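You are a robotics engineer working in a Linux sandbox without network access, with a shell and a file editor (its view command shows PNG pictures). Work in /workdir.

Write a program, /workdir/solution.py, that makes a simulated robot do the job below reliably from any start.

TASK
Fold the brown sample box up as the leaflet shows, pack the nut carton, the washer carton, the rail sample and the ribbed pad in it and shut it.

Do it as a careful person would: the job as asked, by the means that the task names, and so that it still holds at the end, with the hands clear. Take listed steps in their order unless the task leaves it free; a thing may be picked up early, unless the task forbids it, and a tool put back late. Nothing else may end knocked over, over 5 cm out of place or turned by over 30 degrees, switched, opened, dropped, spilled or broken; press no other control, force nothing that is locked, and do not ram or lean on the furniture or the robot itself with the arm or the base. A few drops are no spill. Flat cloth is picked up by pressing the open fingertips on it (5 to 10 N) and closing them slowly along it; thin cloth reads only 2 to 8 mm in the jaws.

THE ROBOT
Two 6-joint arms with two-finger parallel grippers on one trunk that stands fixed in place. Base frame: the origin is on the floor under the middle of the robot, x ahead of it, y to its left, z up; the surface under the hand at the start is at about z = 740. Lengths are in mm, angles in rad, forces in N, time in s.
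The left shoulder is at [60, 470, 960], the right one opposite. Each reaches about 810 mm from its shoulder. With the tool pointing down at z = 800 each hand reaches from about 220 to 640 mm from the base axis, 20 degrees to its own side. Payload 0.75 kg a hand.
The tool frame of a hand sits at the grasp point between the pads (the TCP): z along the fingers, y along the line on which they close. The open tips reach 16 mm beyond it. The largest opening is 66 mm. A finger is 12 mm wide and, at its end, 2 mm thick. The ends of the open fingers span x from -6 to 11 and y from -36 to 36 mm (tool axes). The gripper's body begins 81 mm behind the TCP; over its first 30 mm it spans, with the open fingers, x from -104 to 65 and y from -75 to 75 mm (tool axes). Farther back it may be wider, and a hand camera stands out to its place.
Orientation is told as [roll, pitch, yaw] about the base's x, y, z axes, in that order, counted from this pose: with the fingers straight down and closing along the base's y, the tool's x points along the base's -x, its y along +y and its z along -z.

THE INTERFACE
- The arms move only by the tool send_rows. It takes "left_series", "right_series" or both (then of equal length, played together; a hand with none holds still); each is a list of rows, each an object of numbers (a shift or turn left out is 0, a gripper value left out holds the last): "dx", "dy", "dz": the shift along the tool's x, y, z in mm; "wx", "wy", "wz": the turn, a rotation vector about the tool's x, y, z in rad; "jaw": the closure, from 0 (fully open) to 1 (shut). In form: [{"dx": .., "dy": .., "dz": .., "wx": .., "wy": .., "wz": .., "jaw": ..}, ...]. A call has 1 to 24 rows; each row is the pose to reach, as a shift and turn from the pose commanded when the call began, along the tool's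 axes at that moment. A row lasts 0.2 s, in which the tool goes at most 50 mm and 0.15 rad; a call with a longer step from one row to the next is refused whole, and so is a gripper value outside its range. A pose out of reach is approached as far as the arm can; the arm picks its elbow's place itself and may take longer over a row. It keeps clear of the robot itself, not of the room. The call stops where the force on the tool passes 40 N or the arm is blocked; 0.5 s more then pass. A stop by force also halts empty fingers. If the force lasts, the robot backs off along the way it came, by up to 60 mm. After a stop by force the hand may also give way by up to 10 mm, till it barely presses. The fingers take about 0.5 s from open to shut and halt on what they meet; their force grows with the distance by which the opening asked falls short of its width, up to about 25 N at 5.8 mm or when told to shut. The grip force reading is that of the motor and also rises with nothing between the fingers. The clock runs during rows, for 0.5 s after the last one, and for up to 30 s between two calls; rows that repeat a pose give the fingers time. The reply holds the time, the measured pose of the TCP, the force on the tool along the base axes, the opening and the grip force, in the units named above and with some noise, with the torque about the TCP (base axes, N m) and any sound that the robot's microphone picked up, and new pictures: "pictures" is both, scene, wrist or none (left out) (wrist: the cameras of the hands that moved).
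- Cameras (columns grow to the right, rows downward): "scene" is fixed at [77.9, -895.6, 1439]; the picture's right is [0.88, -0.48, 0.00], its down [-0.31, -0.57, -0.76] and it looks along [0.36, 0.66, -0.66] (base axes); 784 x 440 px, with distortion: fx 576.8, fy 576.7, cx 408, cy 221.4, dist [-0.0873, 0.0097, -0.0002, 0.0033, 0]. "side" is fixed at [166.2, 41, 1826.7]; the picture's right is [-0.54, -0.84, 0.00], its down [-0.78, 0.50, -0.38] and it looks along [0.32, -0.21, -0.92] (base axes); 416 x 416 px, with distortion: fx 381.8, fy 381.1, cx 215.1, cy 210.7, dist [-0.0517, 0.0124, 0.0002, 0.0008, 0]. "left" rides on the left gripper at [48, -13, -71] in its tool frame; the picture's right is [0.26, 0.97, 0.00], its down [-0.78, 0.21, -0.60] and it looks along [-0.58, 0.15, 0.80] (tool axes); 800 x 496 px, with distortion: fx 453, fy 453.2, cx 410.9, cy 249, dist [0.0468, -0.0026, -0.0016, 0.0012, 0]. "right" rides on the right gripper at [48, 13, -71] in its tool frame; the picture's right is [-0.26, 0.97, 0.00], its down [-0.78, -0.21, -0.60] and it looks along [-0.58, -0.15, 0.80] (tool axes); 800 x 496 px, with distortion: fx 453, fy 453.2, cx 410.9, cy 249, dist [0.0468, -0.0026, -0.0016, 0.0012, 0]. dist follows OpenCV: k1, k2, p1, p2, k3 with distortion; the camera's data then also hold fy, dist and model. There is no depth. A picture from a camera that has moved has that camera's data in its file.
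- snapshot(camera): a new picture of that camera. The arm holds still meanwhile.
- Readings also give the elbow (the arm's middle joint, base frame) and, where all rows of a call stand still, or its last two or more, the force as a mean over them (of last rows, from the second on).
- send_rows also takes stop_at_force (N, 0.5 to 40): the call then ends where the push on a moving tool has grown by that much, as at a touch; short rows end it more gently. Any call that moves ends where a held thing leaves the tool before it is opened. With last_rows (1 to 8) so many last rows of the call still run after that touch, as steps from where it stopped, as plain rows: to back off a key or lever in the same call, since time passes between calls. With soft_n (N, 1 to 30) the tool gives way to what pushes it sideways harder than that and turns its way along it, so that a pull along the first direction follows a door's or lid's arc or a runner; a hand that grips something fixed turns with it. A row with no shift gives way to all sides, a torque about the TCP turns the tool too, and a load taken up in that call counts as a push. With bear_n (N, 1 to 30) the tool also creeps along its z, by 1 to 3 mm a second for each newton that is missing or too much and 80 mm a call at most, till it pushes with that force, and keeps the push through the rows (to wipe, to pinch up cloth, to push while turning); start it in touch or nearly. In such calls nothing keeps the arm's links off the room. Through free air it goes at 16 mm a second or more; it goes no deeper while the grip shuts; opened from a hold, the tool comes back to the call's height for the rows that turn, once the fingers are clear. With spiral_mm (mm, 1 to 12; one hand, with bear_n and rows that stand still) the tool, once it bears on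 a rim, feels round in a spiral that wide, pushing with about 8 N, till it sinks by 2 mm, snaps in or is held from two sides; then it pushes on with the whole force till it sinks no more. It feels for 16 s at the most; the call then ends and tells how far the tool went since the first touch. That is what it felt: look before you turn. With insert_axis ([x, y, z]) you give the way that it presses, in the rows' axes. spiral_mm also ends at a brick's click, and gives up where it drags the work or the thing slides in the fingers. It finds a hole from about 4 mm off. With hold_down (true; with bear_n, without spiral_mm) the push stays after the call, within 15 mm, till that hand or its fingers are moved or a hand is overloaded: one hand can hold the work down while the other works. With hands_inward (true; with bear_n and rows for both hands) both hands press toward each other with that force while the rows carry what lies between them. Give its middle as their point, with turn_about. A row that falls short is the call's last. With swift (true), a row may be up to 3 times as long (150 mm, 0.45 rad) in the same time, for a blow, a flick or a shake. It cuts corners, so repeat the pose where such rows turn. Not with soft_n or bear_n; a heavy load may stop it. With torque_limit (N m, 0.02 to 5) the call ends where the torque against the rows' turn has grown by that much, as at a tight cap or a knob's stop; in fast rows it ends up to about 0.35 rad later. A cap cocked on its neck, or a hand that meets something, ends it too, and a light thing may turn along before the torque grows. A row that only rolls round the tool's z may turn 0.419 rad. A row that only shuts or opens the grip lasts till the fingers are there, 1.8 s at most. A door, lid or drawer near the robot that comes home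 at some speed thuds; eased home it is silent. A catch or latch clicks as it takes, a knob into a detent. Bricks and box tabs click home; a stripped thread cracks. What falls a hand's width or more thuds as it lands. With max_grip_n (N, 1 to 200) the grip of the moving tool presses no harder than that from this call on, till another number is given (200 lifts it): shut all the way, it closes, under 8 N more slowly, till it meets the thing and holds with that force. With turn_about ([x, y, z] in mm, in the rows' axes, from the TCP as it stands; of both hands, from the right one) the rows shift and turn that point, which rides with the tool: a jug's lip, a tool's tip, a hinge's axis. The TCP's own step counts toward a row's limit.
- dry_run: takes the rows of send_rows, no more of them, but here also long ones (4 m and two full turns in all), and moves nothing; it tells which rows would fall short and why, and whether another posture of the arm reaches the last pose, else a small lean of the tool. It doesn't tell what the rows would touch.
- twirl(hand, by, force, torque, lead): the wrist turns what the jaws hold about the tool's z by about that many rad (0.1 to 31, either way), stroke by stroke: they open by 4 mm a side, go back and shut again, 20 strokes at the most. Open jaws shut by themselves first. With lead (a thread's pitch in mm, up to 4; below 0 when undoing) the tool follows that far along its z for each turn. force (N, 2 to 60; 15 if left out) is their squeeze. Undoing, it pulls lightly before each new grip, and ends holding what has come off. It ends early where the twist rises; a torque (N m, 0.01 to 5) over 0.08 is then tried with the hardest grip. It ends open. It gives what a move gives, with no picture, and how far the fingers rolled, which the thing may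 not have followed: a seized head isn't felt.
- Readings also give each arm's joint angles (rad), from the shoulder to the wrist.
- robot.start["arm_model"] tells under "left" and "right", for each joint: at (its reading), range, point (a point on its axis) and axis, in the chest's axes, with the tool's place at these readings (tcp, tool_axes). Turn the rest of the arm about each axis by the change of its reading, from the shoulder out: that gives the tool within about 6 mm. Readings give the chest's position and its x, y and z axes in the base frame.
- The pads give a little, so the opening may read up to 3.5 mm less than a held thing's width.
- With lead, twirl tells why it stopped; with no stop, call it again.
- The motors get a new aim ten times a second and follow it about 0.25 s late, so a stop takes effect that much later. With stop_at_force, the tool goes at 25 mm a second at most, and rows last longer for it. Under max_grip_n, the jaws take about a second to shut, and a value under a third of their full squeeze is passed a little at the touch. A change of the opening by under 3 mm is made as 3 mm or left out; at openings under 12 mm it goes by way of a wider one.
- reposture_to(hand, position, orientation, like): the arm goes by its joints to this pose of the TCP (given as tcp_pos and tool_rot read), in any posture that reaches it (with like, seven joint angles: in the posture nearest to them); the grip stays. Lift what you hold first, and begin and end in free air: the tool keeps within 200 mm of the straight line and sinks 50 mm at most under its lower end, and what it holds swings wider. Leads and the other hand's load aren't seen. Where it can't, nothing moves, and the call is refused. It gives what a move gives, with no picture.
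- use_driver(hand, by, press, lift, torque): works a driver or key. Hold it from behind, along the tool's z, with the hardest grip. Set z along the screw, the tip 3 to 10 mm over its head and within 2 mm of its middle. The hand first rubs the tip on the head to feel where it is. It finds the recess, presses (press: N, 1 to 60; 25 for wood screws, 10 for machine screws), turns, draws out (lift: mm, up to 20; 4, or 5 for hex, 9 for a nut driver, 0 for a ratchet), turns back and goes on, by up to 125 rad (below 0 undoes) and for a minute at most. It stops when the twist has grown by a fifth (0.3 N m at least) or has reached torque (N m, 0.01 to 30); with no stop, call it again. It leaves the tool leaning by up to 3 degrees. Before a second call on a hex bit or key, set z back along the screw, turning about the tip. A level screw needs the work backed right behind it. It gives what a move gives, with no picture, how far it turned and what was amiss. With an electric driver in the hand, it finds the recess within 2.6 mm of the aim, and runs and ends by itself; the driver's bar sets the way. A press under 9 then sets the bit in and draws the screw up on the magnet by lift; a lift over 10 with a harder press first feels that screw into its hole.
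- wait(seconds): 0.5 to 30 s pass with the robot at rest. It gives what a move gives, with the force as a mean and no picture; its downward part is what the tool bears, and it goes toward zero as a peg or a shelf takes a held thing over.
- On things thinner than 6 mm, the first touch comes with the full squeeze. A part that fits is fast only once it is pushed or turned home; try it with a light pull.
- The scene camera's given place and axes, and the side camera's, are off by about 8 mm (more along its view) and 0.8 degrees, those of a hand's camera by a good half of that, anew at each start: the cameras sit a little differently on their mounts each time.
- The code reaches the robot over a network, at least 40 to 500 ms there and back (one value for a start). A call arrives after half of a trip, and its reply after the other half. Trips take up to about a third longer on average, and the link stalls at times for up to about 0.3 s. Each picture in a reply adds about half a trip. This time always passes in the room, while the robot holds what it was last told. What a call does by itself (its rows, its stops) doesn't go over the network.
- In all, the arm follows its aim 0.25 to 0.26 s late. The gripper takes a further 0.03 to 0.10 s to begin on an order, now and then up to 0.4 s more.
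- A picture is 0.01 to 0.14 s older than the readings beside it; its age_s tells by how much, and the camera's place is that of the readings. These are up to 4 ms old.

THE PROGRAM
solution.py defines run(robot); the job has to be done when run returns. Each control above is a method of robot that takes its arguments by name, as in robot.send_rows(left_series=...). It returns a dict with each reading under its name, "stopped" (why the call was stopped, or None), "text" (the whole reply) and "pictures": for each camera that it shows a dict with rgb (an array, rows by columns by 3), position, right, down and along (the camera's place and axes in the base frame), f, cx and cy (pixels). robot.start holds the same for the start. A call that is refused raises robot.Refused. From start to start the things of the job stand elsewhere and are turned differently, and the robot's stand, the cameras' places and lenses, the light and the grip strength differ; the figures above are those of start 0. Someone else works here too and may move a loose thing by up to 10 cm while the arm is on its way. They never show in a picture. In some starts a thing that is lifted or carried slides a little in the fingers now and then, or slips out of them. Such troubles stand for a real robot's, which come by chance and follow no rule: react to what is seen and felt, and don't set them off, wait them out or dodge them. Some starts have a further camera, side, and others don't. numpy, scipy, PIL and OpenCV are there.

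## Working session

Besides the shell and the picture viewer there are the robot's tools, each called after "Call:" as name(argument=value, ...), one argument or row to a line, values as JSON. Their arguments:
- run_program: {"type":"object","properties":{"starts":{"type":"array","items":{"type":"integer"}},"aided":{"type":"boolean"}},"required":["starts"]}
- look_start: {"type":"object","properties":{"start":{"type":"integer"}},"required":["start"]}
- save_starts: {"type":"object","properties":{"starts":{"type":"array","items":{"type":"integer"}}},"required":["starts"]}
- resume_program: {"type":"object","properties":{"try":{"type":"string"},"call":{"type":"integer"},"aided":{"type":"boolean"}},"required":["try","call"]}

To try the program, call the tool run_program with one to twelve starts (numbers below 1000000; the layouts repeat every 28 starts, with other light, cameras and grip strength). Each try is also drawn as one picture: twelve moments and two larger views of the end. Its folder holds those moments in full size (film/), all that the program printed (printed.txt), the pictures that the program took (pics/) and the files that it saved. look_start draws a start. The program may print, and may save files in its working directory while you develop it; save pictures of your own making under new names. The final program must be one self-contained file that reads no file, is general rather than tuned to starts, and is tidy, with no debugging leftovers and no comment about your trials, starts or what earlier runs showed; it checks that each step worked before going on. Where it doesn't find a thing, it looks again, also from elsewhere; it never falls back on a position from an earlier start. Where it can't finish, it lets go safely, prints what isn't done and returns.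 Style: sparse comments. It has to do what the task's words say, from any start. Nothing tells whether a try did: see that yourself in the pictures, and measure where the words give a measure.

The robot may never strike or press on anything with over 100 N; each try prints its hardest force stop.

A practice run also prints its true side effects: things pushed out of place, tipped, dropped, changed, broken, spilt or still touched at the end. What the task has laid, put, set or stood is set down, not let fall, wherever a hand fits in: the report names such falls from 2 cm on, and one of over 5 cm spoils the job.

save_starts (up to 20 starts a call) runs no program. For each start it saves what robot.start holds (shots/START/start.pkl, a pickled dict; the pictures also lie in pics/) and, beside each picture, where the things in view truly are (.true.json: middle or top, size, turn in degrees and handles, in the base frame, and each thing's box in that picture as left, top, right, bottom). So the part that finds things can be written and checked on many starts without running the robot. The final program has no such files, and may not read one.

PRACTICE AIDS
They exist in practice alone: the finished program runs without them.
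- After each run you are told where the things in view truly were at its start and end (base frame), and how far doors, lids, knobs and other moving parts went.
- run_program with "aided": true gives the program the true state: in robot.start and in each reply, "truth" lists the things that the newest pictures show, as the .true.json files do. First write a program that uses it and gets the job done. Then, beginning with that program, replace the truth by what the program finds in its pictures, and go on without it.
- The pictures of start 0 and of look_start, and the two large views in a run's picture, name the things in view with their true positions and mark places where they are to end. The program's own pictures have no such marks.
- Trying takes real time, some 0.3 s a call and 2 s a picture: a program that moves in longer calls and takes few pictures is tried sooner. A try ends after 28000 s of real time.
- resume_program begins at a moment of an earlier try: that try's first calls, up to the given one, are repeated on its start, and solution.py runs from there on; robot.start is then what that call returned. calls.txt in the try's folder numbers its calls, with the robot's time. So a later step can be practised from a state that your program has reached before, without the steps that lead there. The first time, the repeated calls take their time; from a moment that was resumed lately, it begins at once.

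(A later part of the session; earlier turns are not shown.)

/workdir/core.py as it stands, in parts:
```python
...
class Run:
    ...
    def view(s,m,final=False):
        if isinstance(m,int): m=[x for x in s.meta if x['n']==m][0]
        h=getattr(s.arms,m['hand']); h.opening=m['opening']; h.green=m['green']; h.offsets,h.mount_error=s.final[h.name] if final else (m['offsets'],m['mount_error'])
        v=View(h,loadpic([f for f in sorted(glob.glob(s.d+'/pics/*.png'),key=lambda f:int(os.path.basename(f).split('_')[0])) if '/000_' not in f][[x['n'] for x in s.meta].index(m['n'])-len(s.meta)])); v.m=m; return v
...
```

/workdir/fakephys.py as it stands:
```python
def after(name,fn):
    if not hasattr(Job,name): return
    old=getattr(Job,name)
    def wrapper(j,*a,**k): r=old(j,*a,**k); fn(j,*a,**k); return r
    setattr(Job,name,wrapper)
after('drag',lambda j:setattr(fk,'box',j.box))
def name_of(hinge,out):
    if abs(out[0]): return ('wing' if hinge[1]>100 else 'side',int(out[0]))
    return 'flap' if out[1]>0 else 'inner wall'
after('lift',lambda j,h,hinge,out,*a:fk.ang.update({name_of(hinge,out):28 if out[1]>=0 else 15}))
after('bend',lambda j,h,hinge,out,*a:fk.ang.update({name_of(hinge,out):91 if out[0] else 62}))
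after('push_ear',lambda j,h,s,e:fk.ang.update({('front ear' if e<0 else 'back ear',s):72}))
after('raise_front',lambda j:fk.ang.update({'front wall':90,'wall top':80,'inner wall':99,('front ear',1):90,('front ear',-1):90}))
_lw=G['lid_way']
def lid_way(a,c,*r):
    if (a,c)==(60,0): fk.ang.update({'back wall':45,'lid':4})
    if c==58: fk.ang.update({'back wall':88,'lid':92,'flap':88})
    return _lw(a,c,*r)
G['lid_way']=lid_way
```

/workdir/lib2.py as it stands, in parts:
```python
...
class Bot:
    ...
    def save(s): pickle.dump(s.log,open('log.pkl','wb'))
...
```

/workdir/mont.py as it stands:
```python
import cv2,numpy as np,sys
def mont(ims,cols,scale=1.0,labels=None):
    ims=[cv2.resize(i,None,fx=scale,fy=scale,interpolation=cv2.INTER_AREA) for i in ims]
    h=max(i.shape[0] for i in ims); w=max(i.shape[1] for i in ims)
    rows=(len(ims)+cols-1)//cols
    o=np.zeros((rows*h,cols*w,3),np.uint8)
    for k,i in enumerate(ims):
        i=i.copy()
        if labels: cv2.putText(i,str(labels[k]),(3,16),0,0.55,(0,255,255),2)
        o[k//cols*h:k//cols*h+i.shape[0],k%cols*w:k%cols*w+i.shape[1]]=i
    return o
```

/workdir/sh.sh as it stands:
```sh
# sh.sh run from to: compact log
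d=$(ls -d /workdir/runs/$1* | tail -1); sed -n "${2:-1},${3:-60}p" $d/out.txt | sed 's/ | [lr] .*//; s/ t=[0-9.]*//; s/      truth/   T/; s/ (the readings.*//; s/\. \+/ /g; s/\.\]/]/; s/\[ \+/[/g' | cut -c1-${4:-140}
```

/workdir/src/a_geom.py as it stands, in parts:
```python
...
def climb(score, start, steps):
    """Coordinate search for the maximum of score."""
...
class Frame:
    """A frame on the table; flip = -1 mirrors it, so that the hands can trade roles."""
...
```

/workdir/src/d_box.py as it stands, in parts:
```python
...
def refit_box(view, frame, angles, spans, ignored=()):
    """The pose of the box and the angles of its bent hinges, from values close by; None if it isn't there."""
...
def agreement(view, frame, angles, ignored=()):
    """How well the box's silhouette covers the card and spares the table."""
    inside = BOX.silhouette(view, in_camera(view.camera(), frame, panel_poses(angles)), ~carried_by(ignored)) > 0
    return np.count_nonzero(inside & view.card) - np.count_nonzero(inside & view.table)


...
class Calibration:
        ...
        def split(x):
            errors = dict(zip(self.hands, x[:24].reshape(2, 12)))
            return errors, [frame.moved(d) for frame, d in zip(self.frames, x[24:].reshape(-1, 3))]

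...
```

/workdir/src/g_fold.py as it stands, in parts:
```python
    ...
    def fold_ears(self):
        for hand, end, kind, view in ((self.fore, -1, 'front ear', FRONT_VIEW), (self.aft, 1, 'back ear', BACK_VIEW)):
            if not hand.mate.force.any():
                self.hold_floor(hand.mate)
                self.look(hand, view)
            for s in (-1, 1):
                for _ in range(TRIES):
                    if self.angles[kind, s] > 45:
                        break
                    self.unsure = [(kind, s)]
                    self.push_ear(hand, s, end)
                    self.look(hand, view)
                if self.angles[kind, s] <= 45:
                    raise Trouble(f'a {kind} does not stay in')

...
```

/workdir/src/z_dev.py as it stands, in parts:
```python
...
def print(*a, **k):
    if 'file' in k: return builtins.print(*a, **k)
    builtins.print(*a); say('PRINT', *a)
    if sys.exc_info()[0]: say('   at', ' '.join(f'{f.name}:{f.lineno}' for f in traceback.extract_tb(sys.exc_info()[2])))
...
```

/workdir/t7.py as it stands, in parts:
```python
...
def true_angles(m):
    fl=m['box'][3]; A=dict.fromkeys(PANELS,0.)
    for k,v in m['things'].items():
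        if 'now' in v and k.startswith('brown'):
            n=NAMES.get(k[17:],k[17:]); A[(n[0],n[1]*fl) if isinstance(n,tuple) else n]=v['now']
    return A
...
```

```bash
cd /workdir; cat src/c_see.py src/e_items.py
```

```text
# ---------------------------------------------------------------- seeing

MAP_CELL = 4.0
MAP_X, MAP_Y = np.meshgrid(np.arange(100, 900, MAP_CELL), np.arange(-700, 700, MAP_CELL), indexing='ij')


def sample(image, pixels):
    pixels = pixels.astype(np.float32)
    return cv2.remap(image.astype(np.float32), pixels[..., 0], pixels[..., 1], cv2.INTER_LINEAR)


def cells(points):
    """Map indices of points on the table."""
    index = np.rint((points[..., :2] - [MAP_X[0, 0], MAP_Y[0, 0]]) / MAP_CELL).astype(int)
    return index[..., 0].clip(0, MAP_X.shape[0] - 1), index[..., 1].clip(0, MAP_X.shape[1] - 1)


def fill_hull(mask, pixels):
    cv2.fillConvexPoly(mask, cv2.convexHull(np.rint(pixels * 8).astype(np.int32)), 1, shift=3)


class View:
    """A hand camera's picture, with its colours told relative to the table's green."""

    def __init__(self, hand, picture):
        self.hand, self.opening, self.lens = hand, hand.opening, picture
        axes = Rotation.from_matrix(camera_axes(picture) @ hand.mount[1].T).as_matrix()
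        self.q = hand.inverse(np.asarray(picture['position']) - axes @ hand.mount[0], axes)
        self.rgb = cv2.GaussianBlur(np.asarray(picture['rgb'], np.float32), (0, 0), 0.9)
        self.size = self.rgb.shape[:2]
        red, green, blue = np.log(self.rgb + 4).transpose(2, 0, 1)
        tone = np.stack([red - green, blue - green, green], -1)
        clear = FINGERS.silhouette(self, self.fingers(hand.mount_error)) == 0
        greenish = tone[clear & (tone[..., 0] < -0.13) & (tone[..., 1] < -0.08) & (green > 3.6)]
        if len(greenish) > 8000 or hand.green is None:
            hand.green = np.median(greenish, 0) if len(greenish) else np.array([-0.23, -0.24, 4.7])
        self.red, self.blue, self.light = (tone - hand.green).transpose(2, 0, 1)
        self.clear = clear
        lit = clear & (self.light > -1.0)
        metal = (self.red + self.blue > 0.23) & (self.light > 0.15)
        self.table = lit & (self.red < 0.14) & (abs(self.blue) < 0.17) & ~metal
        self.card = lit & (abs(self.red - 0.42) < 0.22) & (abs(self.blue + 0.12) < 0.24)

    def fingers(self, mount_error):
        place, axes = self.hand.mount[0] + mount_error[:3], turn(mount_error[3:]) @ self.hand.mount[1]
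        return np.array([axes.T] * 2), (np.outer([0.5, -0.5], self.opening * V) - place) @ axes

    def camera(self):
        return self.hand.camera(self.q, self.hand.offsets, self.hand.mount_error)

    def project(self, points):
        """Pixels of points given in the camera's axes."""
        k1, k2, p1, p2, _ = self.lens['dist']
        x, y = (np.clip(points[..., k] / np.maximum(points[..., 2], 1), -6, 6) for k in (0, 1))
        r2 = np.minimum(x * x + y * y, 1.5)
        gain = 1 + k1 * r2 + k2 * r2 * r2
        x, y = x * gain + 2 * p1 * x * y + p2 * (r2 + 2 * x * x), y * gain + p1 * (r2 + 2 * y * y) + 2 * p2 * x * y
        return np.stack([self.lens['cx'] + self.lens['f'] * x, self.lens['cy'] + self.lens['fy'] * y], -1)

    def on_table(self, pixel, height):
        """Where the ray through a pixel comes down to that height; None if it is too far for how low the camera is."""
        place, axes = self.camera()
        ray = axes @ [(pixel[0] - self.lens['cx']) / self.lens['f'], (pixel[1] - self.lens['cy']) / self.lens['fy'], 1]
        drop = place[2] - TABLE_Z - height
        return place - ray * drop / ray[2] if unit(ray)[2] < -np.clip(drop / 250, 0.2, 0.45) else None

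    def top_down(self, image, height=0.0):
        place, axes = self.camera()
        points = (np.stack([MAP_X, MAP_Y, np.full_like(MAP_X, TABLE_Z + height)], -1) - place) @ axes
        return sample(image, self.project(points))


class Shape:
    """Convex parts, given by their corners and sampled along their edges."""

    def __init__(self, parts):
        rows = []
        for part, corners in enumerate(parts):
            hull = ConvexHull(corners)
            for (face, k), other in np.ndenumerate(hull.neighbors):
                first, second = hull.equations[[face, other], :3]
                if face < other and first @ second < 0.9999:
                    a, b = hull.points[np.delete(hull.simplices[face], k)]
                    rows += [[part, 0 < t < 1, *(a + t * (b - a)), *unit(b - a), *first, *second]
                             for t in np.linspace(0, 1, int(norm(b - a) / 4) + 2)]
        rows = np.array(rows)
        self.part, self.inner = rows[:, 0].astype(int), rows[:, 1] > 0
        self.vectors = rows[:, 2:].reshape(-1, 4, 3)

    def placed(self, poses, chosen=slice(None)):
        """Points, edge directions and the two face normals, for poses (axes, origins) of the parts."""
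        axes, origins = poses[0][self.part[chosen]], poses[1][self.part[chosen]]
        points, along, first, second = np.einsum('nij,nkj->kni', axes, self.vectors[chosen])
        return points + origins, along, first, second

    def silhouette(self, view, poses, chosen=True):
        points = self.placed(poses)[0]
        pixels, mask = view.project(points), np.zeros(view.size, np.uint8)
        for part in np.unique(self.part[(points[:, 2] > 10) & chosen]):
            fill_hull(mask, pixels[(self.part == part) & (points[:, 2] > 10)])
        return mask


def prism(outline, height):
    return [(u, v, z) for u, v in outline for z in (0, height)]


FINGER = np.array([(-1.63, -0.09, 15.85), (6.82, 0.08, 16.24), (8.4, 2.24, 15), (-1.6, 2.2, 15),
                   (-25.1, 6.2, -51), (21.3, 28.8, -48.2), (21, 7, -48), (-25, 28, -51)])
FINGERS = Shape([FINGER, FINGER * [1, -1, 1]])


def in_camera(camera, frame, poses):
    place, axes = camera
    return axes.T @ frame.axes @ poses[0], (frame.point(poses[1]) - place) @ axes


def match_edges(view, shape, poses, inside, outside, span, usable):
    """For the samples on the shape's silhouette, the nearest step from inside to outside."""
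    points, along, first, second = shape.placed(poses)
    pixels = view.project(points)
    normals = unit(view.project(points + along) - pixels)[:, ::-1] * [1, -1]
    normals *= np.sign(((view.project(points + first + second) - pixels) * normals).sum(1))[:, None]
    rim = ((points * first).sum(1) * (points * second).sum(1) < 0) & (points[:, 2] > 30) & shape.inner & usable
    rim &= (pixels > 0).all(1) & (pixels < view.size[::-1]).all(1)
    rim &= sample(shape.silhouette(view, poses), pixels[:, None] + normals[:, None] * [[3], [7]]).max(1) < 0.1
    chosen = np.flatnonzero(rim)
    if not len(chosen):
        return chosen, pixels[chosen], normals[chosen], 0
    offsets = np.arange(-span - 3, span + 3.1, 0.5)
    lines = pixels[chosen, None] + normals[chosen, None] * offsets[:, None]
    rgb, within, without = (sample(image, lines) for image in (view.rgb, inside, outside))
    strength = norm(rgb[:, 8:-4] - rgb[:, 4:-8], axis=2) * (within[:, :-12] > 0.5) * (without[:, 12:] > 0.5)
    strength /= 1 + (offsets[6:-6] / span) ** 2
    best, found = strength.argmax(1), strength.max(1) > 5
    seen = ((within + without)[:, [0, -1]] > 0.5).all(1)
    return chosen[found], lines[found, best[found] + 6], normals[chosen[found]], int((seen | found).sum())


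Fit = namedtuple('Fit', 'x covariance inliers share')


def fit_edges(view, shape, place, sigma, inside, outside, spans, usable=True):
    """Adjust the parameters of place(x), a priori zero +- sigma, till the shape's edges match the picture."""
    sigma = np.array(sigma, float)
    x = np.zeros(len(sigma))
    for span in spans:
        chosen, pixels, normals, seen = match_edges(view, shape, place(x), inside, outside, span, usable)
        scale = max(span / 4, 1.0)

        def misfit(y):
            return ((view.project(shape.placed(place(y), chosen)[0]) - pixels) * normals).sum(1)

        slopes = np.array([(misfit(x + d) - misfit(x - d)) / (2 * d.sum()) for d in np.diag(sigma / 100)])
        for _ in range(5):
            errors = misfit(x)
            weighted = slopes * 0.2 / (scale ** 2 + errors ** 2)
            covariance = np.linalg.inv(weighted @ slopes.T + np.diag(sigma ** -2))
            x = x - covariance @ (weighted @ errors + x / sigma ** 2)
    inliers = int((abs(misfit(x)) < 2).sum())
    return Fit(x, covariance, inliers, inliers / max(seen, 1))


# ---------------------------------------------------------------- the samples

def purple(view):
    return (view.blue > 0.42) & (view.red > 0.15) & (view.light > -1.2)


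def yellow(view):
    overexposed = (view.rgb[..., 1] > 222) & (view.blue < 0.05) & (abs(view.red - 0.22) < 0.09)
    return (view.blue + 0.8 * abs(view.red - 0.35) < -0.3) & (view.light > -0.8) | overexposed


def pale(view):
    return (abs(view.red - 0.2) < 0.2) & (abs(view.blue - 0.24) < 0.17) & (view.light > -0.15) & ~view.table


def black(view):
    return (view.light < -0.9) | (view.light < -0.3) & (view.red > 0.1) & (abs(view.blue - 0.3) < 0.17)


Item = namedtuple('Item', 'name size colour label')
ITEMS = (Item('nut carton', (62, 42, 19), purple, True), Item('washer carton', (62, 42, 19), yellow, True),
         Item('rail sample', (80, 20, 20), pale, False), Item('ribbed pad', (45, 45, 18), black, False))
Sighting = namedtuple('Sighting', 'frame size score')


def outline(size, margin=0):
    return rectangle(-size[0] / 2 - margin, size[0] / 2 + margin, -size[1] / 2 - margin, size[1] / 2 + margin)


def fit_block(view, coloured, size, centre):
    """Lay a block of that size over the pixels that have its colours, and then on its edges."""
    place, axes = view.camera()
    corners, rim = np.array(prism(outline(size), size[2])), np.array(prism(outline(size, 5), size[2]))
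    distance = max((centre - place) @ axes[:, 2], 60)
    radius = int(norm(size) * view.lens['f'] / distance) + 10
    corner = view.project((centre - place) @ axes).astype(int) - radius
    bare = (view.table | view.card) & ~coloured
    own, clear, ground = (cv2.warpAffine(image.astype(np.float32), np.c_[np.eye(2), -corner], (2 * radius,) * 2)
                          for image in (coloured, view.clear, bare))
    gap = int(4 * view.lens['f'] / distance) * 2 + 1
    own = cv2.morphologyEx(own, cv2.MORPH_CLOSE, cv2.getStructuringElement(cv2.MORPH_ELLIPSE, (gap, gap)))
    ground *= 1 - own

    def drawn(pose, points):
        mask = np.zeros(own.shape, np.float32)
        fill_hull(mask, view.project((Frame(*pose).point(points) - place) @ axes) - corner)
        return mask

    def score(pose):
        return np.vdot(0.3 * drawn(pose, corners[1::2]) + drawn(pose, corners), own - ground)

    def placed(change):
        return in_camera((place, axes), Frame(*pose + change), (np.eye(3)[None], np.zeros((1, 3))))

    pose = climb(score, max(([*centre[:2], yaw] for yaw in np.arange(12) * np.pi / 12), key=score), [10, 10, 0.25])
    spans = [max(mm * view.lens['f'] / distance, 3) for mm in (9, 5, 2.5, 1.2)]
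    pose = pose + fit_edges(view, Shape([corners]), placed, [8, 8, 0.15], view.clear & ~bare, bare, spans).x
    top, ring = drawn(pose, corners[1::2]), drawn(pose, rim) - drawn(pose, corners)
    shown = np.vdot(top + ring, clear) / max((top + ring).sum(), 1)
    filled = np.vdot(top, own) / max(np.vdot(top, clear), 1)
    apart = np.vdot(ring, ground) / max(np.vdot(ring, clear), 1)
    return Sighting(Frame(*pose), size, filled + apart + shown if min(shown - 0.1, filled, apart) > 0.6 else 0)


def sight_item(view, item, near=None, radius=0):
    """The best match for the item in a picture, within the radius of a place if one is given."""
    seed = (item.colour(view) & view.clear).astype(np.uint8)
    seed = cv2.morphologyEx(cv2.morphologyEx(seed, cv2.MORPH_OPEN, np.ones((2, 2))), cv2.MORPH_CLOSE, np.ones((7, 7)))
    own = (item.colour(view) | (pale(view) & item.label)) & view.clear
    _, _, stats, centres = cv2.connectedComponentsWithStats(seed)
    sightings = []
    for area, pixel in zip(stats[1:, cv2.CC_STAT_AREA], centres[1:]):
        centre = view.on_table(pixel, 14)
        if centre is None or not (170 < centre[0] < 840 and abs(centre[1]) < 660):
            continue
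        area = area * (norm(centre - view.camera()[0]) / view.lens['f']) ** 2 / np.prod(item.size[:2])
        if 0.12 < area < 4 and (near is None or norm((centre - near)[:2]) < radius):
            sightings.append(fit_block(view, own, item.size, centre))
    return max((sighting for sighting in sightings if sighting.score), key=lambda s: s.score, default=None)


Grasp = namedtuple('Grasp', 'tip axes strain')
GRIP_Z = 7.0
# In the tool's axes from the tip: where to hover for two looks, and balls of 35 mm round the gripper's body.
HOVER, CLOSE_BY = np.array([(30, 0, -110), (26, 0, -52)])
BODY = np.array([(45, 0, -100), (-5, 50, -105), (-5, -50, -105), (-85, 0, -128), (0, 0, -170), (0, 0, -230)])
PLATFORM = (-500, -900, -500), (180, 900, 93)
RAISED_LID = (-100, 70, 0), (100, 212, 185)


def clearance(tip, axes, frame, block):
    """How far the body of a hand that comes down to the tip stays from a block."""
    points = frame.local(tip + np.vstack([BODY, BODY + HOVER]) @ axes.T)
    return norm(points - points.clip(*block), axis=1).min() - 35


def choose_grasp(hand, sighting, lean, room, box):
    """Across the thing's width with the given lean if possible, else the least strained way to reach it."""
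    length, width, height = sighting.size
    tip, grasps = sighting.frame.point(grip_point(sighting)), []
    for quarter in range(0, 4, 1 if length == width else 2):
        for skew in (0, 12, -12, 24, -24):
            for leaning in (lean, 0, 20, 30, 38):
                wanted = sighting.frame.axes @ turn(np.radians(90 * quarter + skew) * Z) @ tool(0, -leaning)
                if norm(hand.arm(tip, wanted)) > REACH + 40:
                    continue
                axes = hand.lean_in(tip, wanted)
                q, extra = hand.joints(tip, axes), np.degrees(norm(turn_vector(axes.T @ wanted)))
                if q[4] < 0.3 or abs(q[5]) > 2.75 or abs(q[3]) > 2.0 or abs(axes[2, 0]) > 0.66:
                    continue
                space = room[cells(tip + np.outer([-40, -32, 32, 40], axes[:, 1]))].min()
                strain = abs(skew) + 2 * extra + 0.5 * abs(leaning - lean)
                strain += 2 * max(5 - clearance(tip, axes, TABLE, PLATFORM), 0)
                if box:
                    strain += max(12 - clearance(tip, axes, box, RAISED_LID), 0)
                grasps.append((strain + 2 * max(8 - space, 0) + abs(q[5]) + abs(q[3]), Grasp(tip, axes, strain)))
    if not grasps:
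        raise Trouble(f'the {hand.name} hand cannot reach it')
    return min(grasps, key=lambda pair: pair[0])[1]


def grip_point(sighting):
    return (sighting.size[2] - 19 + GRIP_Z) * Z


def distance_to(mask):
    """For each cell of the map, how far it is from the mask."""
    return cv2.distanceTransform((mask == 0).astype(np.uint8), cv2.DIST_L2, 5) * MAP_CELL


def edge_points(size):
    return np.array([(a * size[0] / 2, b * size[1] / 2, 0) for a in (-1, -0.5, 0, 0.5, 1) for b in (-1, 0, 1)])
```

```bash
cd /workdir; grep -n "STEP\|LOOK" runs/055_start20/out.txt | cut -c1-200; wc -l runs/055_start20/out.txt; ls runs/055_start20 runs/055_start20/film; awk '/STEP 6/{f=1} f' runs/055_start20/out.txt | sed 's/ t=[0-9.]*//; s/      truth/   T/; s/\. \+/ /g' | cut -c1-220 | head -60
```

```text
2:STEP 4 roll the front wall over 177
12:LOOK 185 [417.4 -50.6] -5.6 front wall=0/0? wall top=1/-0?
23:LOOK 193 [417.6 -51.5] -5.5 front wall=0/0? wall top=10/10?
37:LOOK 203 [418.  -50.8] -5.5 front wall=47/48? wall top=60/54? inner wall=0/7
68:LOOK 221 [417.1 -50. ] -5.9 front wall=102/90?
69:STEP 5 crease the wings and the flap 221
79:LOOK 229 [416.9 -51.7] -5.8 
90:LOOK 237 [419.2 -52.1] -4.6 wing1=31/28?
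100:LOOK 244 [419.6 -52.1] -4.5 wing1=98/98?
110:LOOK 252 [413.8 -50.5] -6.9 wing-1=13/8?
121:LOOK 260 [411.9 -51. ] -7.4 wing-1=29/29?
131:LOOK 267 [411.9 -51. ] -7.4 wing-1=97/95?
141:LOOK 275 [412.1 -51.8] -7.5 flap=24/25?
150:LOOK 281 [412.1 -51.9] -7.4 flap=53/52?
151:STEP 6 fold the back wall up 281
160:LOOK 290 [413.5 -50.9] -7.5 
175:LOOK 303 [414.  -49.4] -7.5 back wall=22/2? lid=0/36
182:LOOK 310 [415.  -73.9] -7.3 back wall=23/2 lid=0/36
198:LOOK 323 [414.2 -49.4] -7.6 back wall=29/2? lid=0/40
207 runs/055_start20/out.txt
runs/055_start20:
calls.txt
film
film.png
log.pkl
out.txt
pics
printed.txt
solution.py

runs/055_start20/film:
00_0s.png
01_30s.png
02_63s.png
03_88s.png
04_126s.png
05_159s.png
06_231s.png
07_304s.png
08_422s.png
09_523s.png
10_683s.png
11_757s.png
STEP 6 fold the back wall up 281
#282 rise:877 l [463 184 215.] lag [-1.9  2.2 -1.9] w63.6
#283 rise:877 r [432 95 103.] lag [ 3.2 -0.7 -6.3] w39.8
#285 fold_back:1455 r [ -0 -10 131.] lag [ 3.1  0.5 -3.7] w39.8
#286 hold:1253 r [ -0 -15 11.] lag [ 2.8 -0.7 -6 ] w49.8
   T box [414, -53, 741] -8/0
#287 hold:1254 r [ -0 -15 4.] lag [ 3.7  0.4 -0.6] w49.8
#288 bear_down:881 r [410 -67 4.] lag [ 3.8 -0.2 -0.6] w49.8
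#289 look:953 l [ 20 240 212.] lag [-2.5  2.9  1.3] w63.6
LOOK 290 [413.5 -50.9] -7.5 
#291 raise_lid:1441 l [  0 312 14.] lag [-3.9  0.9 -3.9] w63.6
#292 raise_lid:1442 l [  0 284 5.] lag [-3.4  2.5 -3.6] w63.6
#293 touch:885 l [ -0 276 0.] lag [-3.4  2.7 -1.4] w65.0
   T lid=2
#294 raise_lid:1444 l [  0 266 0.] lag [-5.5 -5.8 -0.2] w66.1 | r [ -1 -16 4.] lag [ 3.7  0.2 -0.7] w49.8
#295 raise_lid:1445 l [  0 250 6.] lag [-3.7  2.5 -3.1] w66.1 | r [ -1 -16 4.] lag [ 3.7  0.2 -0.7] w49.8
   T lid=73
   T right back ear=80, back wall=2
#297 raise_lid:1446 l [  0 43 165.] lag [-4.6 -0.6 -5.4] w66.1
#299 raise_lid:1447 l [  0 330 226.] lag [-1.1  1.3 -2.7] w66.1
   T box [413, -53, 741] -8/0
#300 rise:877 r [410 -67 101.] lag [ 4.6 -2.4 -4.4] w49.8
   T lid=36
#302 look:953 r [ -20 -160 210.] lag [-0.2  0.8 -3.8] w64.7
LOOK 303 [414 -49.4] -7.5 back wall=22/2? lid=0/36
#305 fold_back:1455 r [  0 -10 131.] lag [ 3.3 -0.1 -2.9] w64.7
#306 hold:1253 r [  0 -15 11.] lag [ 5 -0.7 -3.6] w49.6
   T box [414, -53, 741] -8/0
#307 hold:1254 r [  0 -15 4.] lag [ 6.1 -0.2 -0.6] w49.8
#308 bear_down:881 r [412 -64 4.] lag [ 5.9 -1.1 -0.7] w49.3
#309 look:953 l [ 20 240 212.] lag [-2.1  2.2 -3.1] w66.1
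LOOK 310 [415 -73.9] -7.3 back wall=23/2 lid=0/36
#311 raise_lid:1441 l [  0 312 14.] lag [-4.8  2 -2.2] w66.1
   T lid=42
#312 raise_lid:1442 l [  0 284 5.] lag [-3.2  2.1 -2.2] w66.1
#313 touch:885 l [ -0 276 0.] lag [-1.8  6 -1.1] w65.5
   T lid=53
#314 raise_lid:1444 l [ -0 266 1.] lag [-12.1 -17.5   0.9] w66.1 | r [-4 9 4.] lag [ 5.9 -0.4 -0.8] w49.3
   T lid=48
#315 raise_lid:1445 l [ -0 250 6.] lag [-4 2.5 -4.1] w66.1 | r [-4 9 4.] lag [ 5.9 -0.4 -0.8] w49.3
   T lid=85
#317 raise_lid:1446 l [ -0 43 165.] lag [-4.8 -1.1 -6.6] w66.1
#319 raise_lid:1447 l [ -0 330 226.] lag [-3.3  1.4 -4.4] w66.1
   T box [413, -53, 741] -8/0
#320 rise:877 r [412 -64 101.] lag [ 4.7 -1.9 -5.4] w49.6
   T lid=40
#322 look:953 r [ -20 -160 210.] lag [-0.4  1 -2.4] w65.5
LOOK 323 [414.2 -49.4] -7.6 back wall=29/2? lid=0/40
PRINT fold the back wall up: the back wall does not stay up
   at attempt:1519 fold_back:1462
#325 let_go:1509 l [454 230 249.] lag [-2.7  2.4 -0.5] w66.1
#326 rise:877 l [454 230 250.] lag [-2 2.2 -0 ] w66.1
#327 let_go:1509 r [ 375 -230 210.] lag [-0.7  0.3 -2.3] w65.5
#328 rise:877 r [ 375 -230 210.] lag [-0.9  0.1 -2.4] w65.5
#329 rise:877 l [454 230 252.] lag [-2.1  2.2 -0.6] w66.1
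#330 rise:877 r [ 375 -230 211.] lag [-1.3 -0.7 -2.1] w65.5
PRINT done 756.6
```

```bash
cd /workdir; grep -l "back wall=" runs/*/out.txt runs/*/printed.txt 2>/dev/null | tr '\n' ' '; echo; for r in 047_start3; do awk '/STEP 6/{f=1} /STEP 7/{f=0} f' runs/$r/out.txt | sed 's/ t=[0-9.]*//; s/      truth/   T/; s/\. \+/ /g' | cut -c1-160; done; grep -n "def raise_lid" -A12 runs/047_start3/solution.py
```

```text
runs/010_start24/out.txt runs/018_start24/out.txt runs/026_start24/out.txt runs/030_start24/out.txt runs/032_start24/out.txt runs/038_start24/out.txt runs/039_start24/out.txt runs/040_start24/out.txt runs/041_start24/out.txt runs/042_start24/out.txt runs/048_start3/out.txt runs/049_start3/out.txt runs/051_start20/out.txt runs/052_start11/out.txt runs/055_start20/out.txt 
1325:    def raise_lid(self):
1326-        """Lift the flat lid by the flap's fold, far enough to get a finger under it."""
1327-        hand, holder, hinge = self.aft, self.fore, PANELS['lid'].hinge
1328-        self.move({hand: [Way((0, 320, 90), tool(0, 0, 38), OPEN, NO_FORCE, 1), Way((0, 300, 50))]})
1329-        self.move({hand: [Way((0, 280, 10)), Way((0, 276, 0)), Way(force=-2 * Z)]}, step=8)
1330-        self.move({hand: [Way((0, 269, 0), force=(0, -8, -1))], holder: [self.bracing(holder, 4 * V)]}, step=3)
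1331-        steps = ((2, 8), (8, 8), (16, 7), (24, 6), (32, 5))
1332-        self.move({hand: [arc(hinge, V, a, 144, 1, squeeze)._replace(axes=tool(0, 0, 38 + 0.3 * a))
1333-                          for a, squeeze in steps]}, step=7)
1334-        self.move({hand: [Way((0, 275, 70), force=NO_FORCE), Way((0, 300, 110))], holder: [self.bracing(holder, 0)]}, step=8)
1335-
1336-    def fold_back(self):
1337-        hand, view = self.aft, LID_VIEW
```

```bash
cd /workdir; for f in $(grep -l "back wall=" runs/*/out.txt); do echo "== $f"; grep -o "back wall=[-0-9]*\|[ ,]lid=[-0-9]*" $f | tr '\n' ' ' | sed 's/back wall=/B/g; s/ *lid=/ L/g' | cut -c1-400; echo; done
```

```text
== runs/010_start24/out.txt
B1 

== runs/018_start24/out.txt
B1 B0 

== runs/026_start24/out.txt
B1 B0 

== runs/030_start24/out.txt
B1 B0 

== runs/032_start24/out.txt
B2 B0 B-1 

== runs/038_start24/out.txt
 L-1 L-2 B-3 L6 L-0 L6 L11 L10 L-1 L-8 L-5 L2 B54 B50 L1 B43 B38 L-0 B34 B33 B40 

== runs/039_start24/out.txt
 L20 L7 L17 L18 B58 L17 B74 B85 B90 L18 L-1 B22 L-11 L-31 B91 L50 B66 L62 B62 L62 B64 L60 

== runs/040_start24/out.txt
 L20 L7 L17 L18 B58 L17 B74 B85 B90 L18 B45 L6 B59 L10 B76 L12 B89 L27 B91 L40 L52 L61 L68 L75 L83 L89 L92 L57 B53 

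== runs/041_start24/out.txt
 L3 L12 L1 L11 B63 L16 B91 B38 L2 L20 L23 L49 B90 L55 L58 L59 L58 B53 L31 B50 

== runs/042_start24/out.txt
 L3 L12 L1 L11 B63 L16 B91 B38 L2 L26 B91 L49 L50 L54 L57 L59 L62 L64 L70 L75 L79 B87 L82 B89 L93 B88 L94 

== runs/048_start3/out.txt
 L3 L12 L0 L-2 L1 L11 B2 L1 L-2 L0 L11 L1 L-2 L0 L10 L2 L-2 B0 L-1 L10 L0 L-2 L10 L0 L-2 L-0 L10 L1 L-2 L-0 L10 L1 L-2 B0 L-0 L10 B3 L2 L-2 L-0 L10 L2 L-2 L-0 L10 L3 L-2 L-0 L10 L3 L-2 B0 L-0 L9 L3 L-2 L-0 L10 L3 L-2 L-0 L9 L3 L-2 L-0 L10 L3 L-2 B0 

== runs/049_start3/out.txt
 L2 L12 B67 L15 B90 B36 L1 B40 B42 L17 B90 L26 L48 L54 L57 L59 L62 L65 L69 L74 L78 B88 L92 L93 L92 

== runs/051_start20/out.txt
B2 B-0 

== runs/052_start11/out.txt
B2 B0 B2 B0 B2 B0 B2 B0 B9 B7 B12 B2 B-1 B6 B0 B2 B0 B2 B0 

== runs/055_start20/out.txt
 L2 L73 B2 L36 B22 L0 B23 L0 L42 L53 L48 L85 L40 B29 L0 
```

```bash
cd /workdir; cat > ang.py <<'E'
import pickle,sys,glob
d=sorted(glob.glob('/workdir/runs/'+sys.argv[1]+'*'))[-1]; L=pickle.load(open(d+'/log.pkl','rb'))['log']
a,b=int(sys.argv[2]),int(sys.argv[3]); keys=sys.argv[4].split(',')
for n in range(a,min(b,len(L))+1):
    r=L[n-1]; t=r.get('truth')
    if not r: continue
    th=(t['things'] if isinstance(t,dict) else t) or []
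    A={x['name'][17:]:x['now'] for x in th if 'now' in x}
    print(n,r['call'][:4],' '.join(f"{k}={v:.1f}" for k,v in A.items() if any(q in k for q in keys)).replace('right ','R').replace('left ','L').replace('back ','b'),'| L',r.get('left_ft_force'),'R',r.get('right_ft_force'))
E
python3 ang.py 055 288 300 "back,side,lid" | sed 's/[LR]lid wing=[0-9.]* //g'; echo; grep -n "raise_lid\|STEP" runs/049_start3/out.txt | head -12 | cut -c1-100
```

```text
288 send Rside=88.7 Lside=91.0 Lbear=88.2 Rbear=76.4 bwall=0.0 | L [3.7, -1.3, -2.1] R [1.9, 2.6, 21.8]
289 send Rside=88.7 Lside=91.0 Lbear=88.2 Rbear=76.4 bwall=0.0 | L [-1.7, 0.0, 0.5] R [1.1, 1.3, 21.1]
290 snap Rside=88.7 Lside=91.0 Lbear=88.2 Rbear=76.4 bwall=0.0 | L None R None
291 send lid flap=51.7 Rside=88.7 Lside=91.0 lid=-0.0 Lbear=88.2 | L [-1.0, 0.2, 3.2] R [1.3, 1.2, 22.6]
292 send lid flap=51.7 lid=-0.0 Rside=88.7 Lside=91.0 | L [-7.0, 3.2, 3.3] R [1.3, 0.6, 22.0]
293 send lid flap=51.7 lid=-0.0 Rside=88.7 Lside=91.0 | L [-0.8, 2.3, 8.5] R [1.9, 2.4, 21.2]
294 send lid flap=52.0 lid=1.9 Rside=88.7 | L [-6.1, 4.5, 3.4] R [0.1, -4.1, 23.6]
295 send lid flap=51.8 lid=2.6 Rside=88.7 | L [-0.5, -0.3, 3.1] R [0.7, 1.3, 21.4]
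296 send lid flap=51.5 Rside=88.6 Lside=91.0 lid=73.3 Lbear=88.2 | L [-7.8, 7.9, 0.4] R [0.1, 0.4, 20.5]
297 send Rside=88.6 Lside=91.0 Rbear=80.0 Lbear=88.2 bwall=1.8 | L [-8.9, 8.2, 0.2] R [0.4, 1.2, 20.9]
298 send Rside=88.6 Lside=91.0 Lbear=88.2 Rbear=79.1 bwall=1.8 | L [11.0, -3.4, -1.4] R [-2.2, -1.0, 19.9]
299 send Rside=88.6 Lside=91.0 Lbear=88.2 Rbear=79.1 bwall=1.8 | L [1.9, -0.5, -6.1] R [-1.9, -1.4, 20.4]
300 send Rside=88.6 Lside=91.0 Rbear=79.1 Lbear=88.2 bwall=1.9 | L [1.9, -1.0, -4.7] R [0.7, 0.2, -5.8]

2:STEP 5 fold_back 233
13:#242 raise_lid:1328 t=568.1 l [ -0. 312.  14.] lag [-1.3 -2.2  0.7] w65.9
14:#243 raise_lid:1329 t=570.1 l [  0. 276.   0.] lag [-0.8 -1.  -0.8] w65.9
16:#244 raise_lid:1330 t=571.5 l [ -0. 266.   0.] lag [-3.2 -9.4  1.4] w65.9 | r [  1. -18.   4.] la
17:#245 raise_lid:1331 t=572.8 l [  0. 250.   6.] lag [ 0.5 -2.1  1.1] w65.9 | r [  1. -18.   4.] la
20:#247 raise_lid:1332 t=580.5 l [  0.  43. 165.] lag [ 0.1  1.5 -0.9] w65.9
22:#249 raise_lid:1333 t=587.3 l [  0. 330. 226.] lag [-1.1  0.9 -0.1] w65.9
27:STEP 6 <lambda> 253
51:STEP 7 <lambda> 273
75:STEP 8 <lambda> 292
95:STEP 9 <lambda> 307
118:STEP 10 shut 322
```

```bash
cd /workdir; python3 ang.py 049 243 251 "back,side,lid" | sed 's/[LR]lid wing=[0-9.]* //g'; python3 ang.py 055 310 323 "back,side,lid" | sed 's/[LR]lid wing=[0-9.]* //g'; python3 - <<'E'
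import pickle
L=pickle.load(open('/workdir/runs/055_start20/log.pkl','rb'))['log']
t=L[301]['truth']; th=t['things'] if isinstance(t,dict) else t
for x in th:
    if 'back' in x['name'] or x['name'].endswith('lid'): print(x)
E
```

```text
243 send lid flap=56.5 lid=-0.0 Lside=88.7 Rside=88.7 Lbear=87.1 Rbear=81.4 | L [-11.9, 4.9, 6.4] R [-0.6, -0.2, 23.3]
244 send lid flap=56.4 lid=2.5 Lside=88.7 Rside=88.7 Lbear=87.1 Rbear=81.4 | L [-6.7, 5.9, 4.0] R [-1.7, -5.4, 26.9]
245 send lid flap=56.3 lid=3.5 Lside=88.7 Rside=88.7 Lbear=87.1 Rbear=81.4 | L [1.6, 0.7, 2.5] R [-3.9, -2.6, 24.3]
246 send lid flap=56.2 lid=11.8 Lside=88.7 Rside=88.6 bwall=66.9 Lbear=87.6 | L [-9.0, 7.6, 0.6] R [-2.7, -1.1, 25.4]
247 send lid flap=56.2 lid=15.4 Lside=88.7 Rside=88.6 bwall=90.5 Lbear=90.0 Rbear=90.0 | L [-9.8, 12.0, 0.4] R [-2.6, -1.8, 26.7]
248 send Lside=88.7 Rside=88.6 bwall=35.7 Lbear=87.4 lid flap=56.2 Rbear=83.7 lid=1.0 | L [11.8, -2.2, -0.9] R [-3.1, -1.8, 26.3]
249 send Lside=88.7 Rside=88.6 bwall=35.7 Lbear=87.4 Rbear=83.7 lid flap=56.2 lid=1.0 | L [1.6, -0.6, -5.6] R [-2.2, -1.2, 26.0]
250 send Lside=88.7 Rside=88.6 Lbear=87.4 Rbear=83.7 lid flap=56.2 bwall=35.7 lid=1.0 | L [2.9, -1.3, -6.2] R [1.5, 0.5, -5.7]
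251 send lid flap=56.2 lid=1.0 Lside=88.7 Rside=88.6 Lbear=87.4 Rbear=83.7 | L [2.9, -1.4, -3.4] R [7.0, 8.4, -0.3]
310 snap Rside=88.6 Lside=91.0 lid flap=52.0 Rbear=79.1 Lbear=88.2 | L None R None
311 send lid flap=52.0 Rside=88.7 lid=35.9 Lside=91.0 Rbear=79.1 | L [-2.7, 2.1, 3.2] R [-0.7, -0.4, 22.3]
312 send lid=41.7 lid flap=51.8 Rside=88.7 Lside=91.0 Rbear=79.1 | L [-6.4, 3.7, 3.8] R [-1.2, -0.1, 23.5]
313 send lid=42.1 Rside=88.7 lid flap=51.8 Lside=91.0 Rbear=79.0 | L [-8.6, 7.0, 10.4] R [1.0, 0.7, 21.4]
314 send lid=53.3 Rside=88.7 Lside=91.0 lid flap=52.2 | L [-7.8, 3.7, 4.7] R [1.3, -3.9, 25.8]
315 send lid=47.9 Rside=88.7 lid flap=52.0 Lside=91.0 | L [-2.3, 1.1, 3.5] R [-0.3, 0.1, 22.7]
316 send lid flap=51.7 Rside=88.7 Lside=91.0 lid=85.3 Rbear=79.0 | L [-9.3, 7.4, -0.8] R [-0.3, 0.1, 22.6]
317 send Rside=88.7 Lside=91.0 Rbear=79.1 Lbear=88.2 bwall=2.1 | L [-10.0, 10.3, -0.6] R [0.2, 0.5, 23.7]
318 send Rside=88.7 Lside=91.0 Rbear=79.1 Lbear=88.2 bwall=2.1 | L [10.9, -4.3, -1.9] R [0.2, 0.0, 23.5]
319 send Rside=88.7 Lside=91.0 Rbear=79.1 Lbear=88.2 bwall=2.1 | L [1.4, -0.8, -4.7] R [1.8, 0.7, 23.6]
320 send Rside=88.7 Lside=90.9 Rbear=79.1 Lbear=88.2 lid flap=52.0 | L [2.9, -1.2, -4.4] R [0.5, 0.8, -6.0]
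321 send lid flap=52.0 lid=39.7 Lside=90.9 | L [4.7, -0.2, -2.5] R [8.9, 7.5, -0.5]
322 send lid flap=52.0 lid=39.7 Lside=90.9 | L [3.4, -1.3, -3.6] R [7.3, 7.0, -1.4]
323 snap lid flap=52.0 lid=39.7 Lside=90.9 | L None R None
{'name': 'brown sample box lid', 'centre': [438.0, 126.0, 787.0], 'moves': 'turns', 'axis': [0.99, -0.14, 0.0], 'pivot': [430.0, 70.0, 743.0], 'now': 36.0, 'shut_open': [90.0, 0.0]}
```

```bash
cd /workdir; ls runs/055_start20/pics | tail -8; python3 - <<'E'
from PIL import Image
import glob
fs=sorted(glob.glob('/workdir/runs/055_start20/pics/*.png'))
print(fs[-5:])
ims=[Image.open(f).convert('RGB') for f in fs[-4:-2]]
W=Image.new('RGB',(1600,496))
for k,i in enumerate(ims): W.paste(i,(800*k,0))
W.save('/workdir/v/m.png')
E
```

```text
339_left.json
339_left.png
353_right.json
353_right.png
360_left.json
360_left.png
374_right.json
374_right.png
['/workdir/runs/055_start20/pics/329_left.png', '/workdir/runs/055_start20/pics/339_left.png', '/workdir/runs/055_start20/pics/353_right.png', '/workdir/runs/055_start20/pics/360_left.png', '/workdir/runs/055_start20/pics/374_right.png']
```

View /workdir/v/m.png

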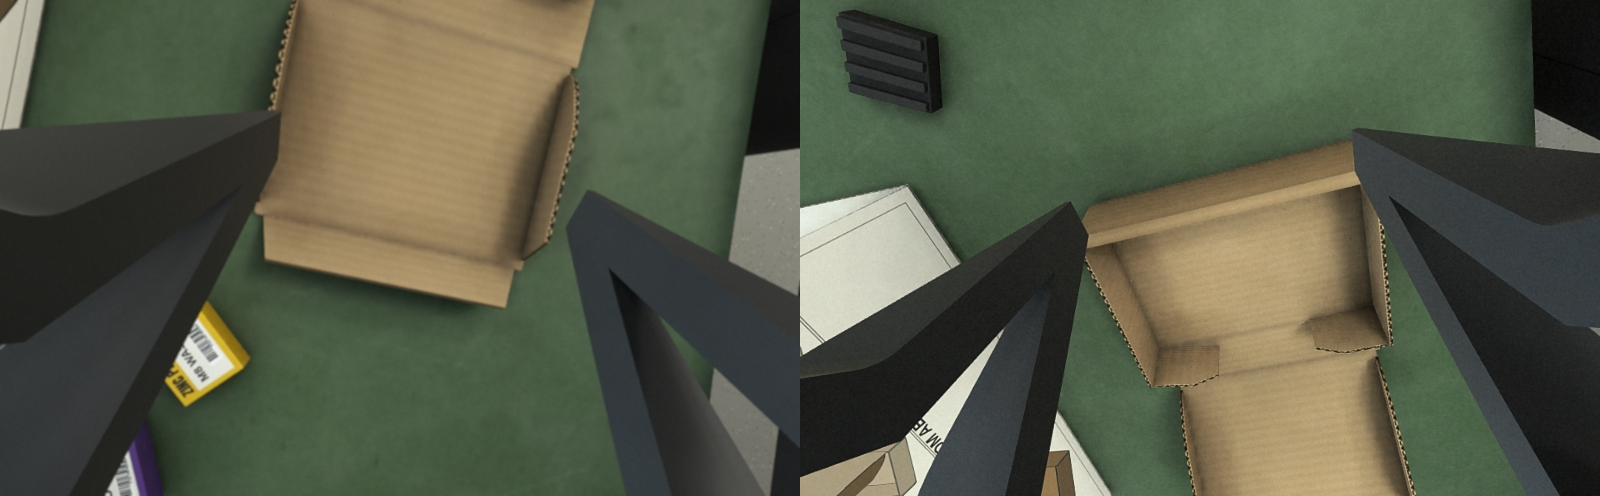

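```bash
cd /workdir; for r in 047_start3 051_start6 051_start11 051_start20 051_start21; do echo "== $r"; awk '/STEP 3/{f=1} /STEP 4/{f=0} f' runs/$r/out.txt | grep "LOOK\|truth" | grep -o "LOOK.*\|[a-z]* back ear=[0-9]*\|[a-z]* front ear=[0-9]*\|[a-z]* side=[0-9]*" | sed 's/LOOK \([0-9]*\) .*\] [-0-9.]*/\nLOOK \1/; s/right /R/g; s/left /L/g; s/back ear/be/g; s/front ear/fe/g' | tr '\n' ' ' | sed 's/LOOK/\n LOOK/g' | cut -c1-200; echo; done
```

```text
== 047_start3
 
 LOOK 134   
 LOOK 142 wall top=0/8 inner wall=10/1? Rfe=88 Lfe=110 Rfe=100 Rside=83 Lfe=93 Rfe=93 Rside=90 Lfe=90 Rfe=84 Rside=85 Rfe=90 Rfe=92 Rside=89 Rfe=90  
 LOOK 167 front wall=88/90? 

== 051_start6
Rfe=152 Rside=75 Rfe=90 Rside=73 Rside=92 Rside=88  
 LOOK 151 fe-1=92/90? Lfe=141 Lside=77 Lfe=84 Lside=75 Lside=92 Lside=85  
 LOOK 160 fe1=86/84?  
 LOOK 167  Rbe=150 Rside=77 Rbe=89 Rside=92 Rside=89  
 LOOK 176 be-1=90/89? Lbe=136 Lside=79 Lbe=81 Lside=92 Lside=85  
 LOOK 185 be1=80/81? 

== 051_start11
Lfe=159 Lside=73 Lfe=94 Lfe=91 Lside=75 Lside=92 Lside=88  
 LOOK 200 fe-1=90/90? Rfe=139 Rside=76 Rfe=141 Rfe=83 Rside=74 Rside=92 Rside=84  
 LOOK 209 fe1=84/83?  
 LOOK 216  Lbe=154 Lside=75 Lbe=92 Lside=92 Lside=89  
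 LOOK 225 be-1=92/92? Rbe=137 Rside=78 Rbe=81 Rside=92 Rside=84  
 LOOK 234 be1=80/81? 

== 051_start20
Lfe=154 Lside=79 Lfe=92 Lfe=89 Lside=92  
 LOOK 143 fe-1=92/89? Rfe=140 Rside=75 Rfe=142 Rfe=84 Rside=92 Rside=83  
 LOOK 152 fe1=86/84?  
 LOOK 159  Lbe=149 Lside=76 Lbe=88 Lside=92  
 LOOK 168 be-1=88/88? Rbe=133 Rside=79 Rbe=79 Rbe=77 Rside=92 Rside=83  
 LOOK 177 be1=76/77? 

== 051_start21
Lfe=156 Lside=81 Lfe=93 Lside=93  
 LOOK 124 fe-1=94/93? Rfe=142 Rside=74 Rfe=85 Rside=92 Rside=84  
 LOOK 133 fe1=86/85?  
 LOOK 140  Lbe=153 Lside=77 Lbe=90 Lside=92  
 LOOK 149 be-1=90/90? Rbe=137 Rside=78 Rbe=82 Rside=92 Rside=84  
 LOOK 158 be1=82/82? 
```

```bash
cd /workdir; cat t7.py; cat t13.py | head -40; cat fk_all.sh; wc -l fakephys.py fake.py fake2.py
```

```text
# overlay of the true/estimated box model on logged views: t7.py run:n ...
from core import *
NAMES = {'left side': ('side', -1), 'right side': ('side', 1), 'left front ear': ('front ear', -1), 'right front ear': ('front ear', 1),
         'left back ear': ('back ear', -1), 'right back ear': ('back ear', 1), 'left lid wing': ('wing', -1), 'right lid wing': ('wing', 1), 'lid flap': 'flap'}
def true_angles(m):
    fl=m['box'][3]; A=dict.fromkeys(PANELS,0.)
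    for k,v in m['things'].items():
        if 'now' in v and k.startswith('brown'):
            n=NAMES.get(k[17:],k[17:]); A[(n[0],n[1]*fl) if isinstance(n,tuple) else n]=v['now']
    return A
def draw(v,frame,ang,im,c=(0,0,255)):
    p=BOX.placed(in_camera(v.camera(),frame,panel_poses(ang)))[0]; px=v.project(p[p[:,2]>20])
    for x,y in px: cv2.circle(im,(int(799-x),int(495-y)),1,c,-1)
    return im
if __name__=='__main__':
    ims=[]
    for a in sys.argv[1:]:
        r,n,*o=a.split(':'); R=Run(r); v=R.view(int(n)); im=bgr(v).copy()
        if o: draw(v,Frame(*v.m['box']),true_angles(v.m),im)
        ims.append(cv2.resize(im,(600,372),interpolation=cv2.INTER_AREA))
    while len(ims)%2: ims.append(ims[0]*0)
    cv2.imwrite('v/m.png',np.vstack([np.hstack(ims[i:i+2]) for i in range(0,len(ims),2)]))
import re
src=''.join(open(f).read() for f in sorted(__import__('glob').glob('/workdir/src/[a-y]_*.py')))
import core
from core import *
fb=src[src.index('def fit_block'):src.index('def sight_item')].replace("    return Sighting(","    TERMS.append((round(float(filled),2),round(float(apart),2),round(float(shown),2)))\n    return Sighting(")
core.TERMS=[]; exec(fb,vars(core))
for pre in sys.argv[1:]:
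    r=Run(pre)
    for m in r.meta:
        if m['by'].split(':')[0] not in ('approach','follow','search','look','pack'): continue
        v=r.view(m); tip=v.hand.forward(v.q)[0]
        it=min(ITEMS,key=lambda i:norm(np.array(m['things'].get(i.name,{'centre':[0,0]})['centre'][:2])-tip[:2]-60*v.hand.forward(v.q)[1][:2,2])); T=m['things'][it.name]
        if m['by'].startswith('look') : continue
        core.TERMS.clear(); s=sight_item(v,it,np.array([*T['centre'][:2],740.]),60)
        print(pre[:3],m['n'],it.name[:4],m['by'][:6],s and (s.frame.pose[:2]-T['centre'][:2]).round(),s and round(wrap(np.degrees(s.frame.pose[2])-T['yaw'],90 if it.size[0]==45 else 180)),core.TERMS)
mkdir -p /tmp/fk; for st in "$@"; do echo $st; done | xargs -P 8 -I{} sh -c 'mkdir -p /tmp/fk/{}; FKDIR=/tmp/fk/{} python3 /workdir/fake2.py {} c > /tmp/fk/{}/log 2>&1'
  19 fakephys.py
  38 fake.py
  84 fake2.py
 141 total
```

```bash
cd /workdir; cat core.py | head -40; cat > t16.py <<'E'
from core import *
from t7 import true_angles
import itertools,time
def joint(view,frame,angles,a,b):
    sc=lambda x: agreement(view,frame,{**angles,a:x[0],b:x[1]})
    G=list(itertools.product(range(0,100,8),range(-10,100,10)))
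    return climb(sc,max(G,key=sc),[4,4]),sc
for a in sys.argv[1:]:
    r,n=a.split(':'); R=Run(r); v=R.view(int(n)); T=true_angles(v.m); fr=Frame(*v.m['box']); A=dict(v.m['angles']); A['back wall']=A['lid']=0.
    t=time.time(); st=refit_box(v,fr,A,(24,12,6,4),['back wall']); fr2,A2=st or (fr,A)
    x,sc=joint(v,fr2,A2,'back wall','lid')
    st2=refit_box(v,fr2,{**A2,'back wall':x[0],'lid':x[1]},(24,12,6,4))
    print(a,bool(st),x.round(),st2 and (round(st2[1]['back wall']),round(st2[1]['lid'])),'true',T['back wall'],T['lid'],sc(x),sc([T['back wall'],T['lid']]),round(time.time()-t,1))
E
grep "LOOK" runs/049_start3/out.txt | head -3; python3 t16.py 055:303 055:323 055:310 049:253
```

```text
import glob,json,pickle,sys,time,os
exec(''.join(open(f).read() for f in sorted(glob.glob('/workdir/src/[a-y]_*.py'))))
from mont import mont
np.set_printoptions(precision=2,suppress=True,linewidth=200)
def loadpic(path):
    c=json.load(open(path[:-4]+'.json')); c['rgb']=cv2.imread(path)[:,:,::-1].copy(); return c
class Dummy:
    def __init__(s,st): s.start=pickle.load(open(f'/workdir/shots/{st}/start.pkl','rb'))
def classes(v):
    im=v.rgb[...,::-1].astype(np.uint8).copy(); o=im.copy()
    o[v.table]=(0,160,0); o[v.card]=(0,120,220); o[~v.clear]=o[~v.clear]//2+np.array([90,0,0],np.uint8)
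    return o[::-1,::-1]
class Run:
    def __init__(s,pre):
        s.d=sorted(glob.glob(f'/workdir/runs/{pre}*'))[-1]; s.st=int(s.d.split('start')[1]); D=pickle.load(open(s.d+'/log.pkl','rb')); s.log,s.meta,s.final=D['log'],D['views'],D['final']
        s.arms=Arms(Dummy(s.st if os.path.exists(f'/workdir/shots/{s.st}') else 0))
    def view(s,m,final=False):
        if isinstance(m,int): m=[x for x in s.meta if x['n']==m][0]
        h=getattr(s.arms,m['hand']); h.opening=m['opening']; h.green=m['green']; h.offsets,h.mount_error=s.final[h.name] if final else (m['offsets'],m['mount_error'])
        v=View(h,loadpic([f for f in sorted(glob.glob(s.d+'/pics/*.png'),key=lambda f:int(os.path.basename(f).split('_')[0])) if '/000_' not in f][[x['n'] for x in s.meta].index(m['n'])-len(s.meta)])); v.m=m; return v
def bgr(v,g=.8): return (255*(np.asarray(v.lens['rgb'])[::-1,::-1,::-1]/255)**g).astype(np.uint8)
LOOK 241 [406.9 -50.2] -7.1 
LOOK 253 [408.  -47.7] -7.3 back wall=40/36?
LOOK 273 [408.3 -51.1] -6.6 back wall=42/35
055:303 True [ 3. 36.] (2, 36) true 1.9 36.0 82415 82406 0.5
055:323 False [28. -6.] (27, -5) true 2.1 39.7 63916 63797 0.5
055:310 False [ 8. 30.] (5, 33) true 1.9 36.0 69396 70039 0.5
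049:253 True [32. 15.] (32, 14) true 35.7 1.0 89615 89403 0.5
```

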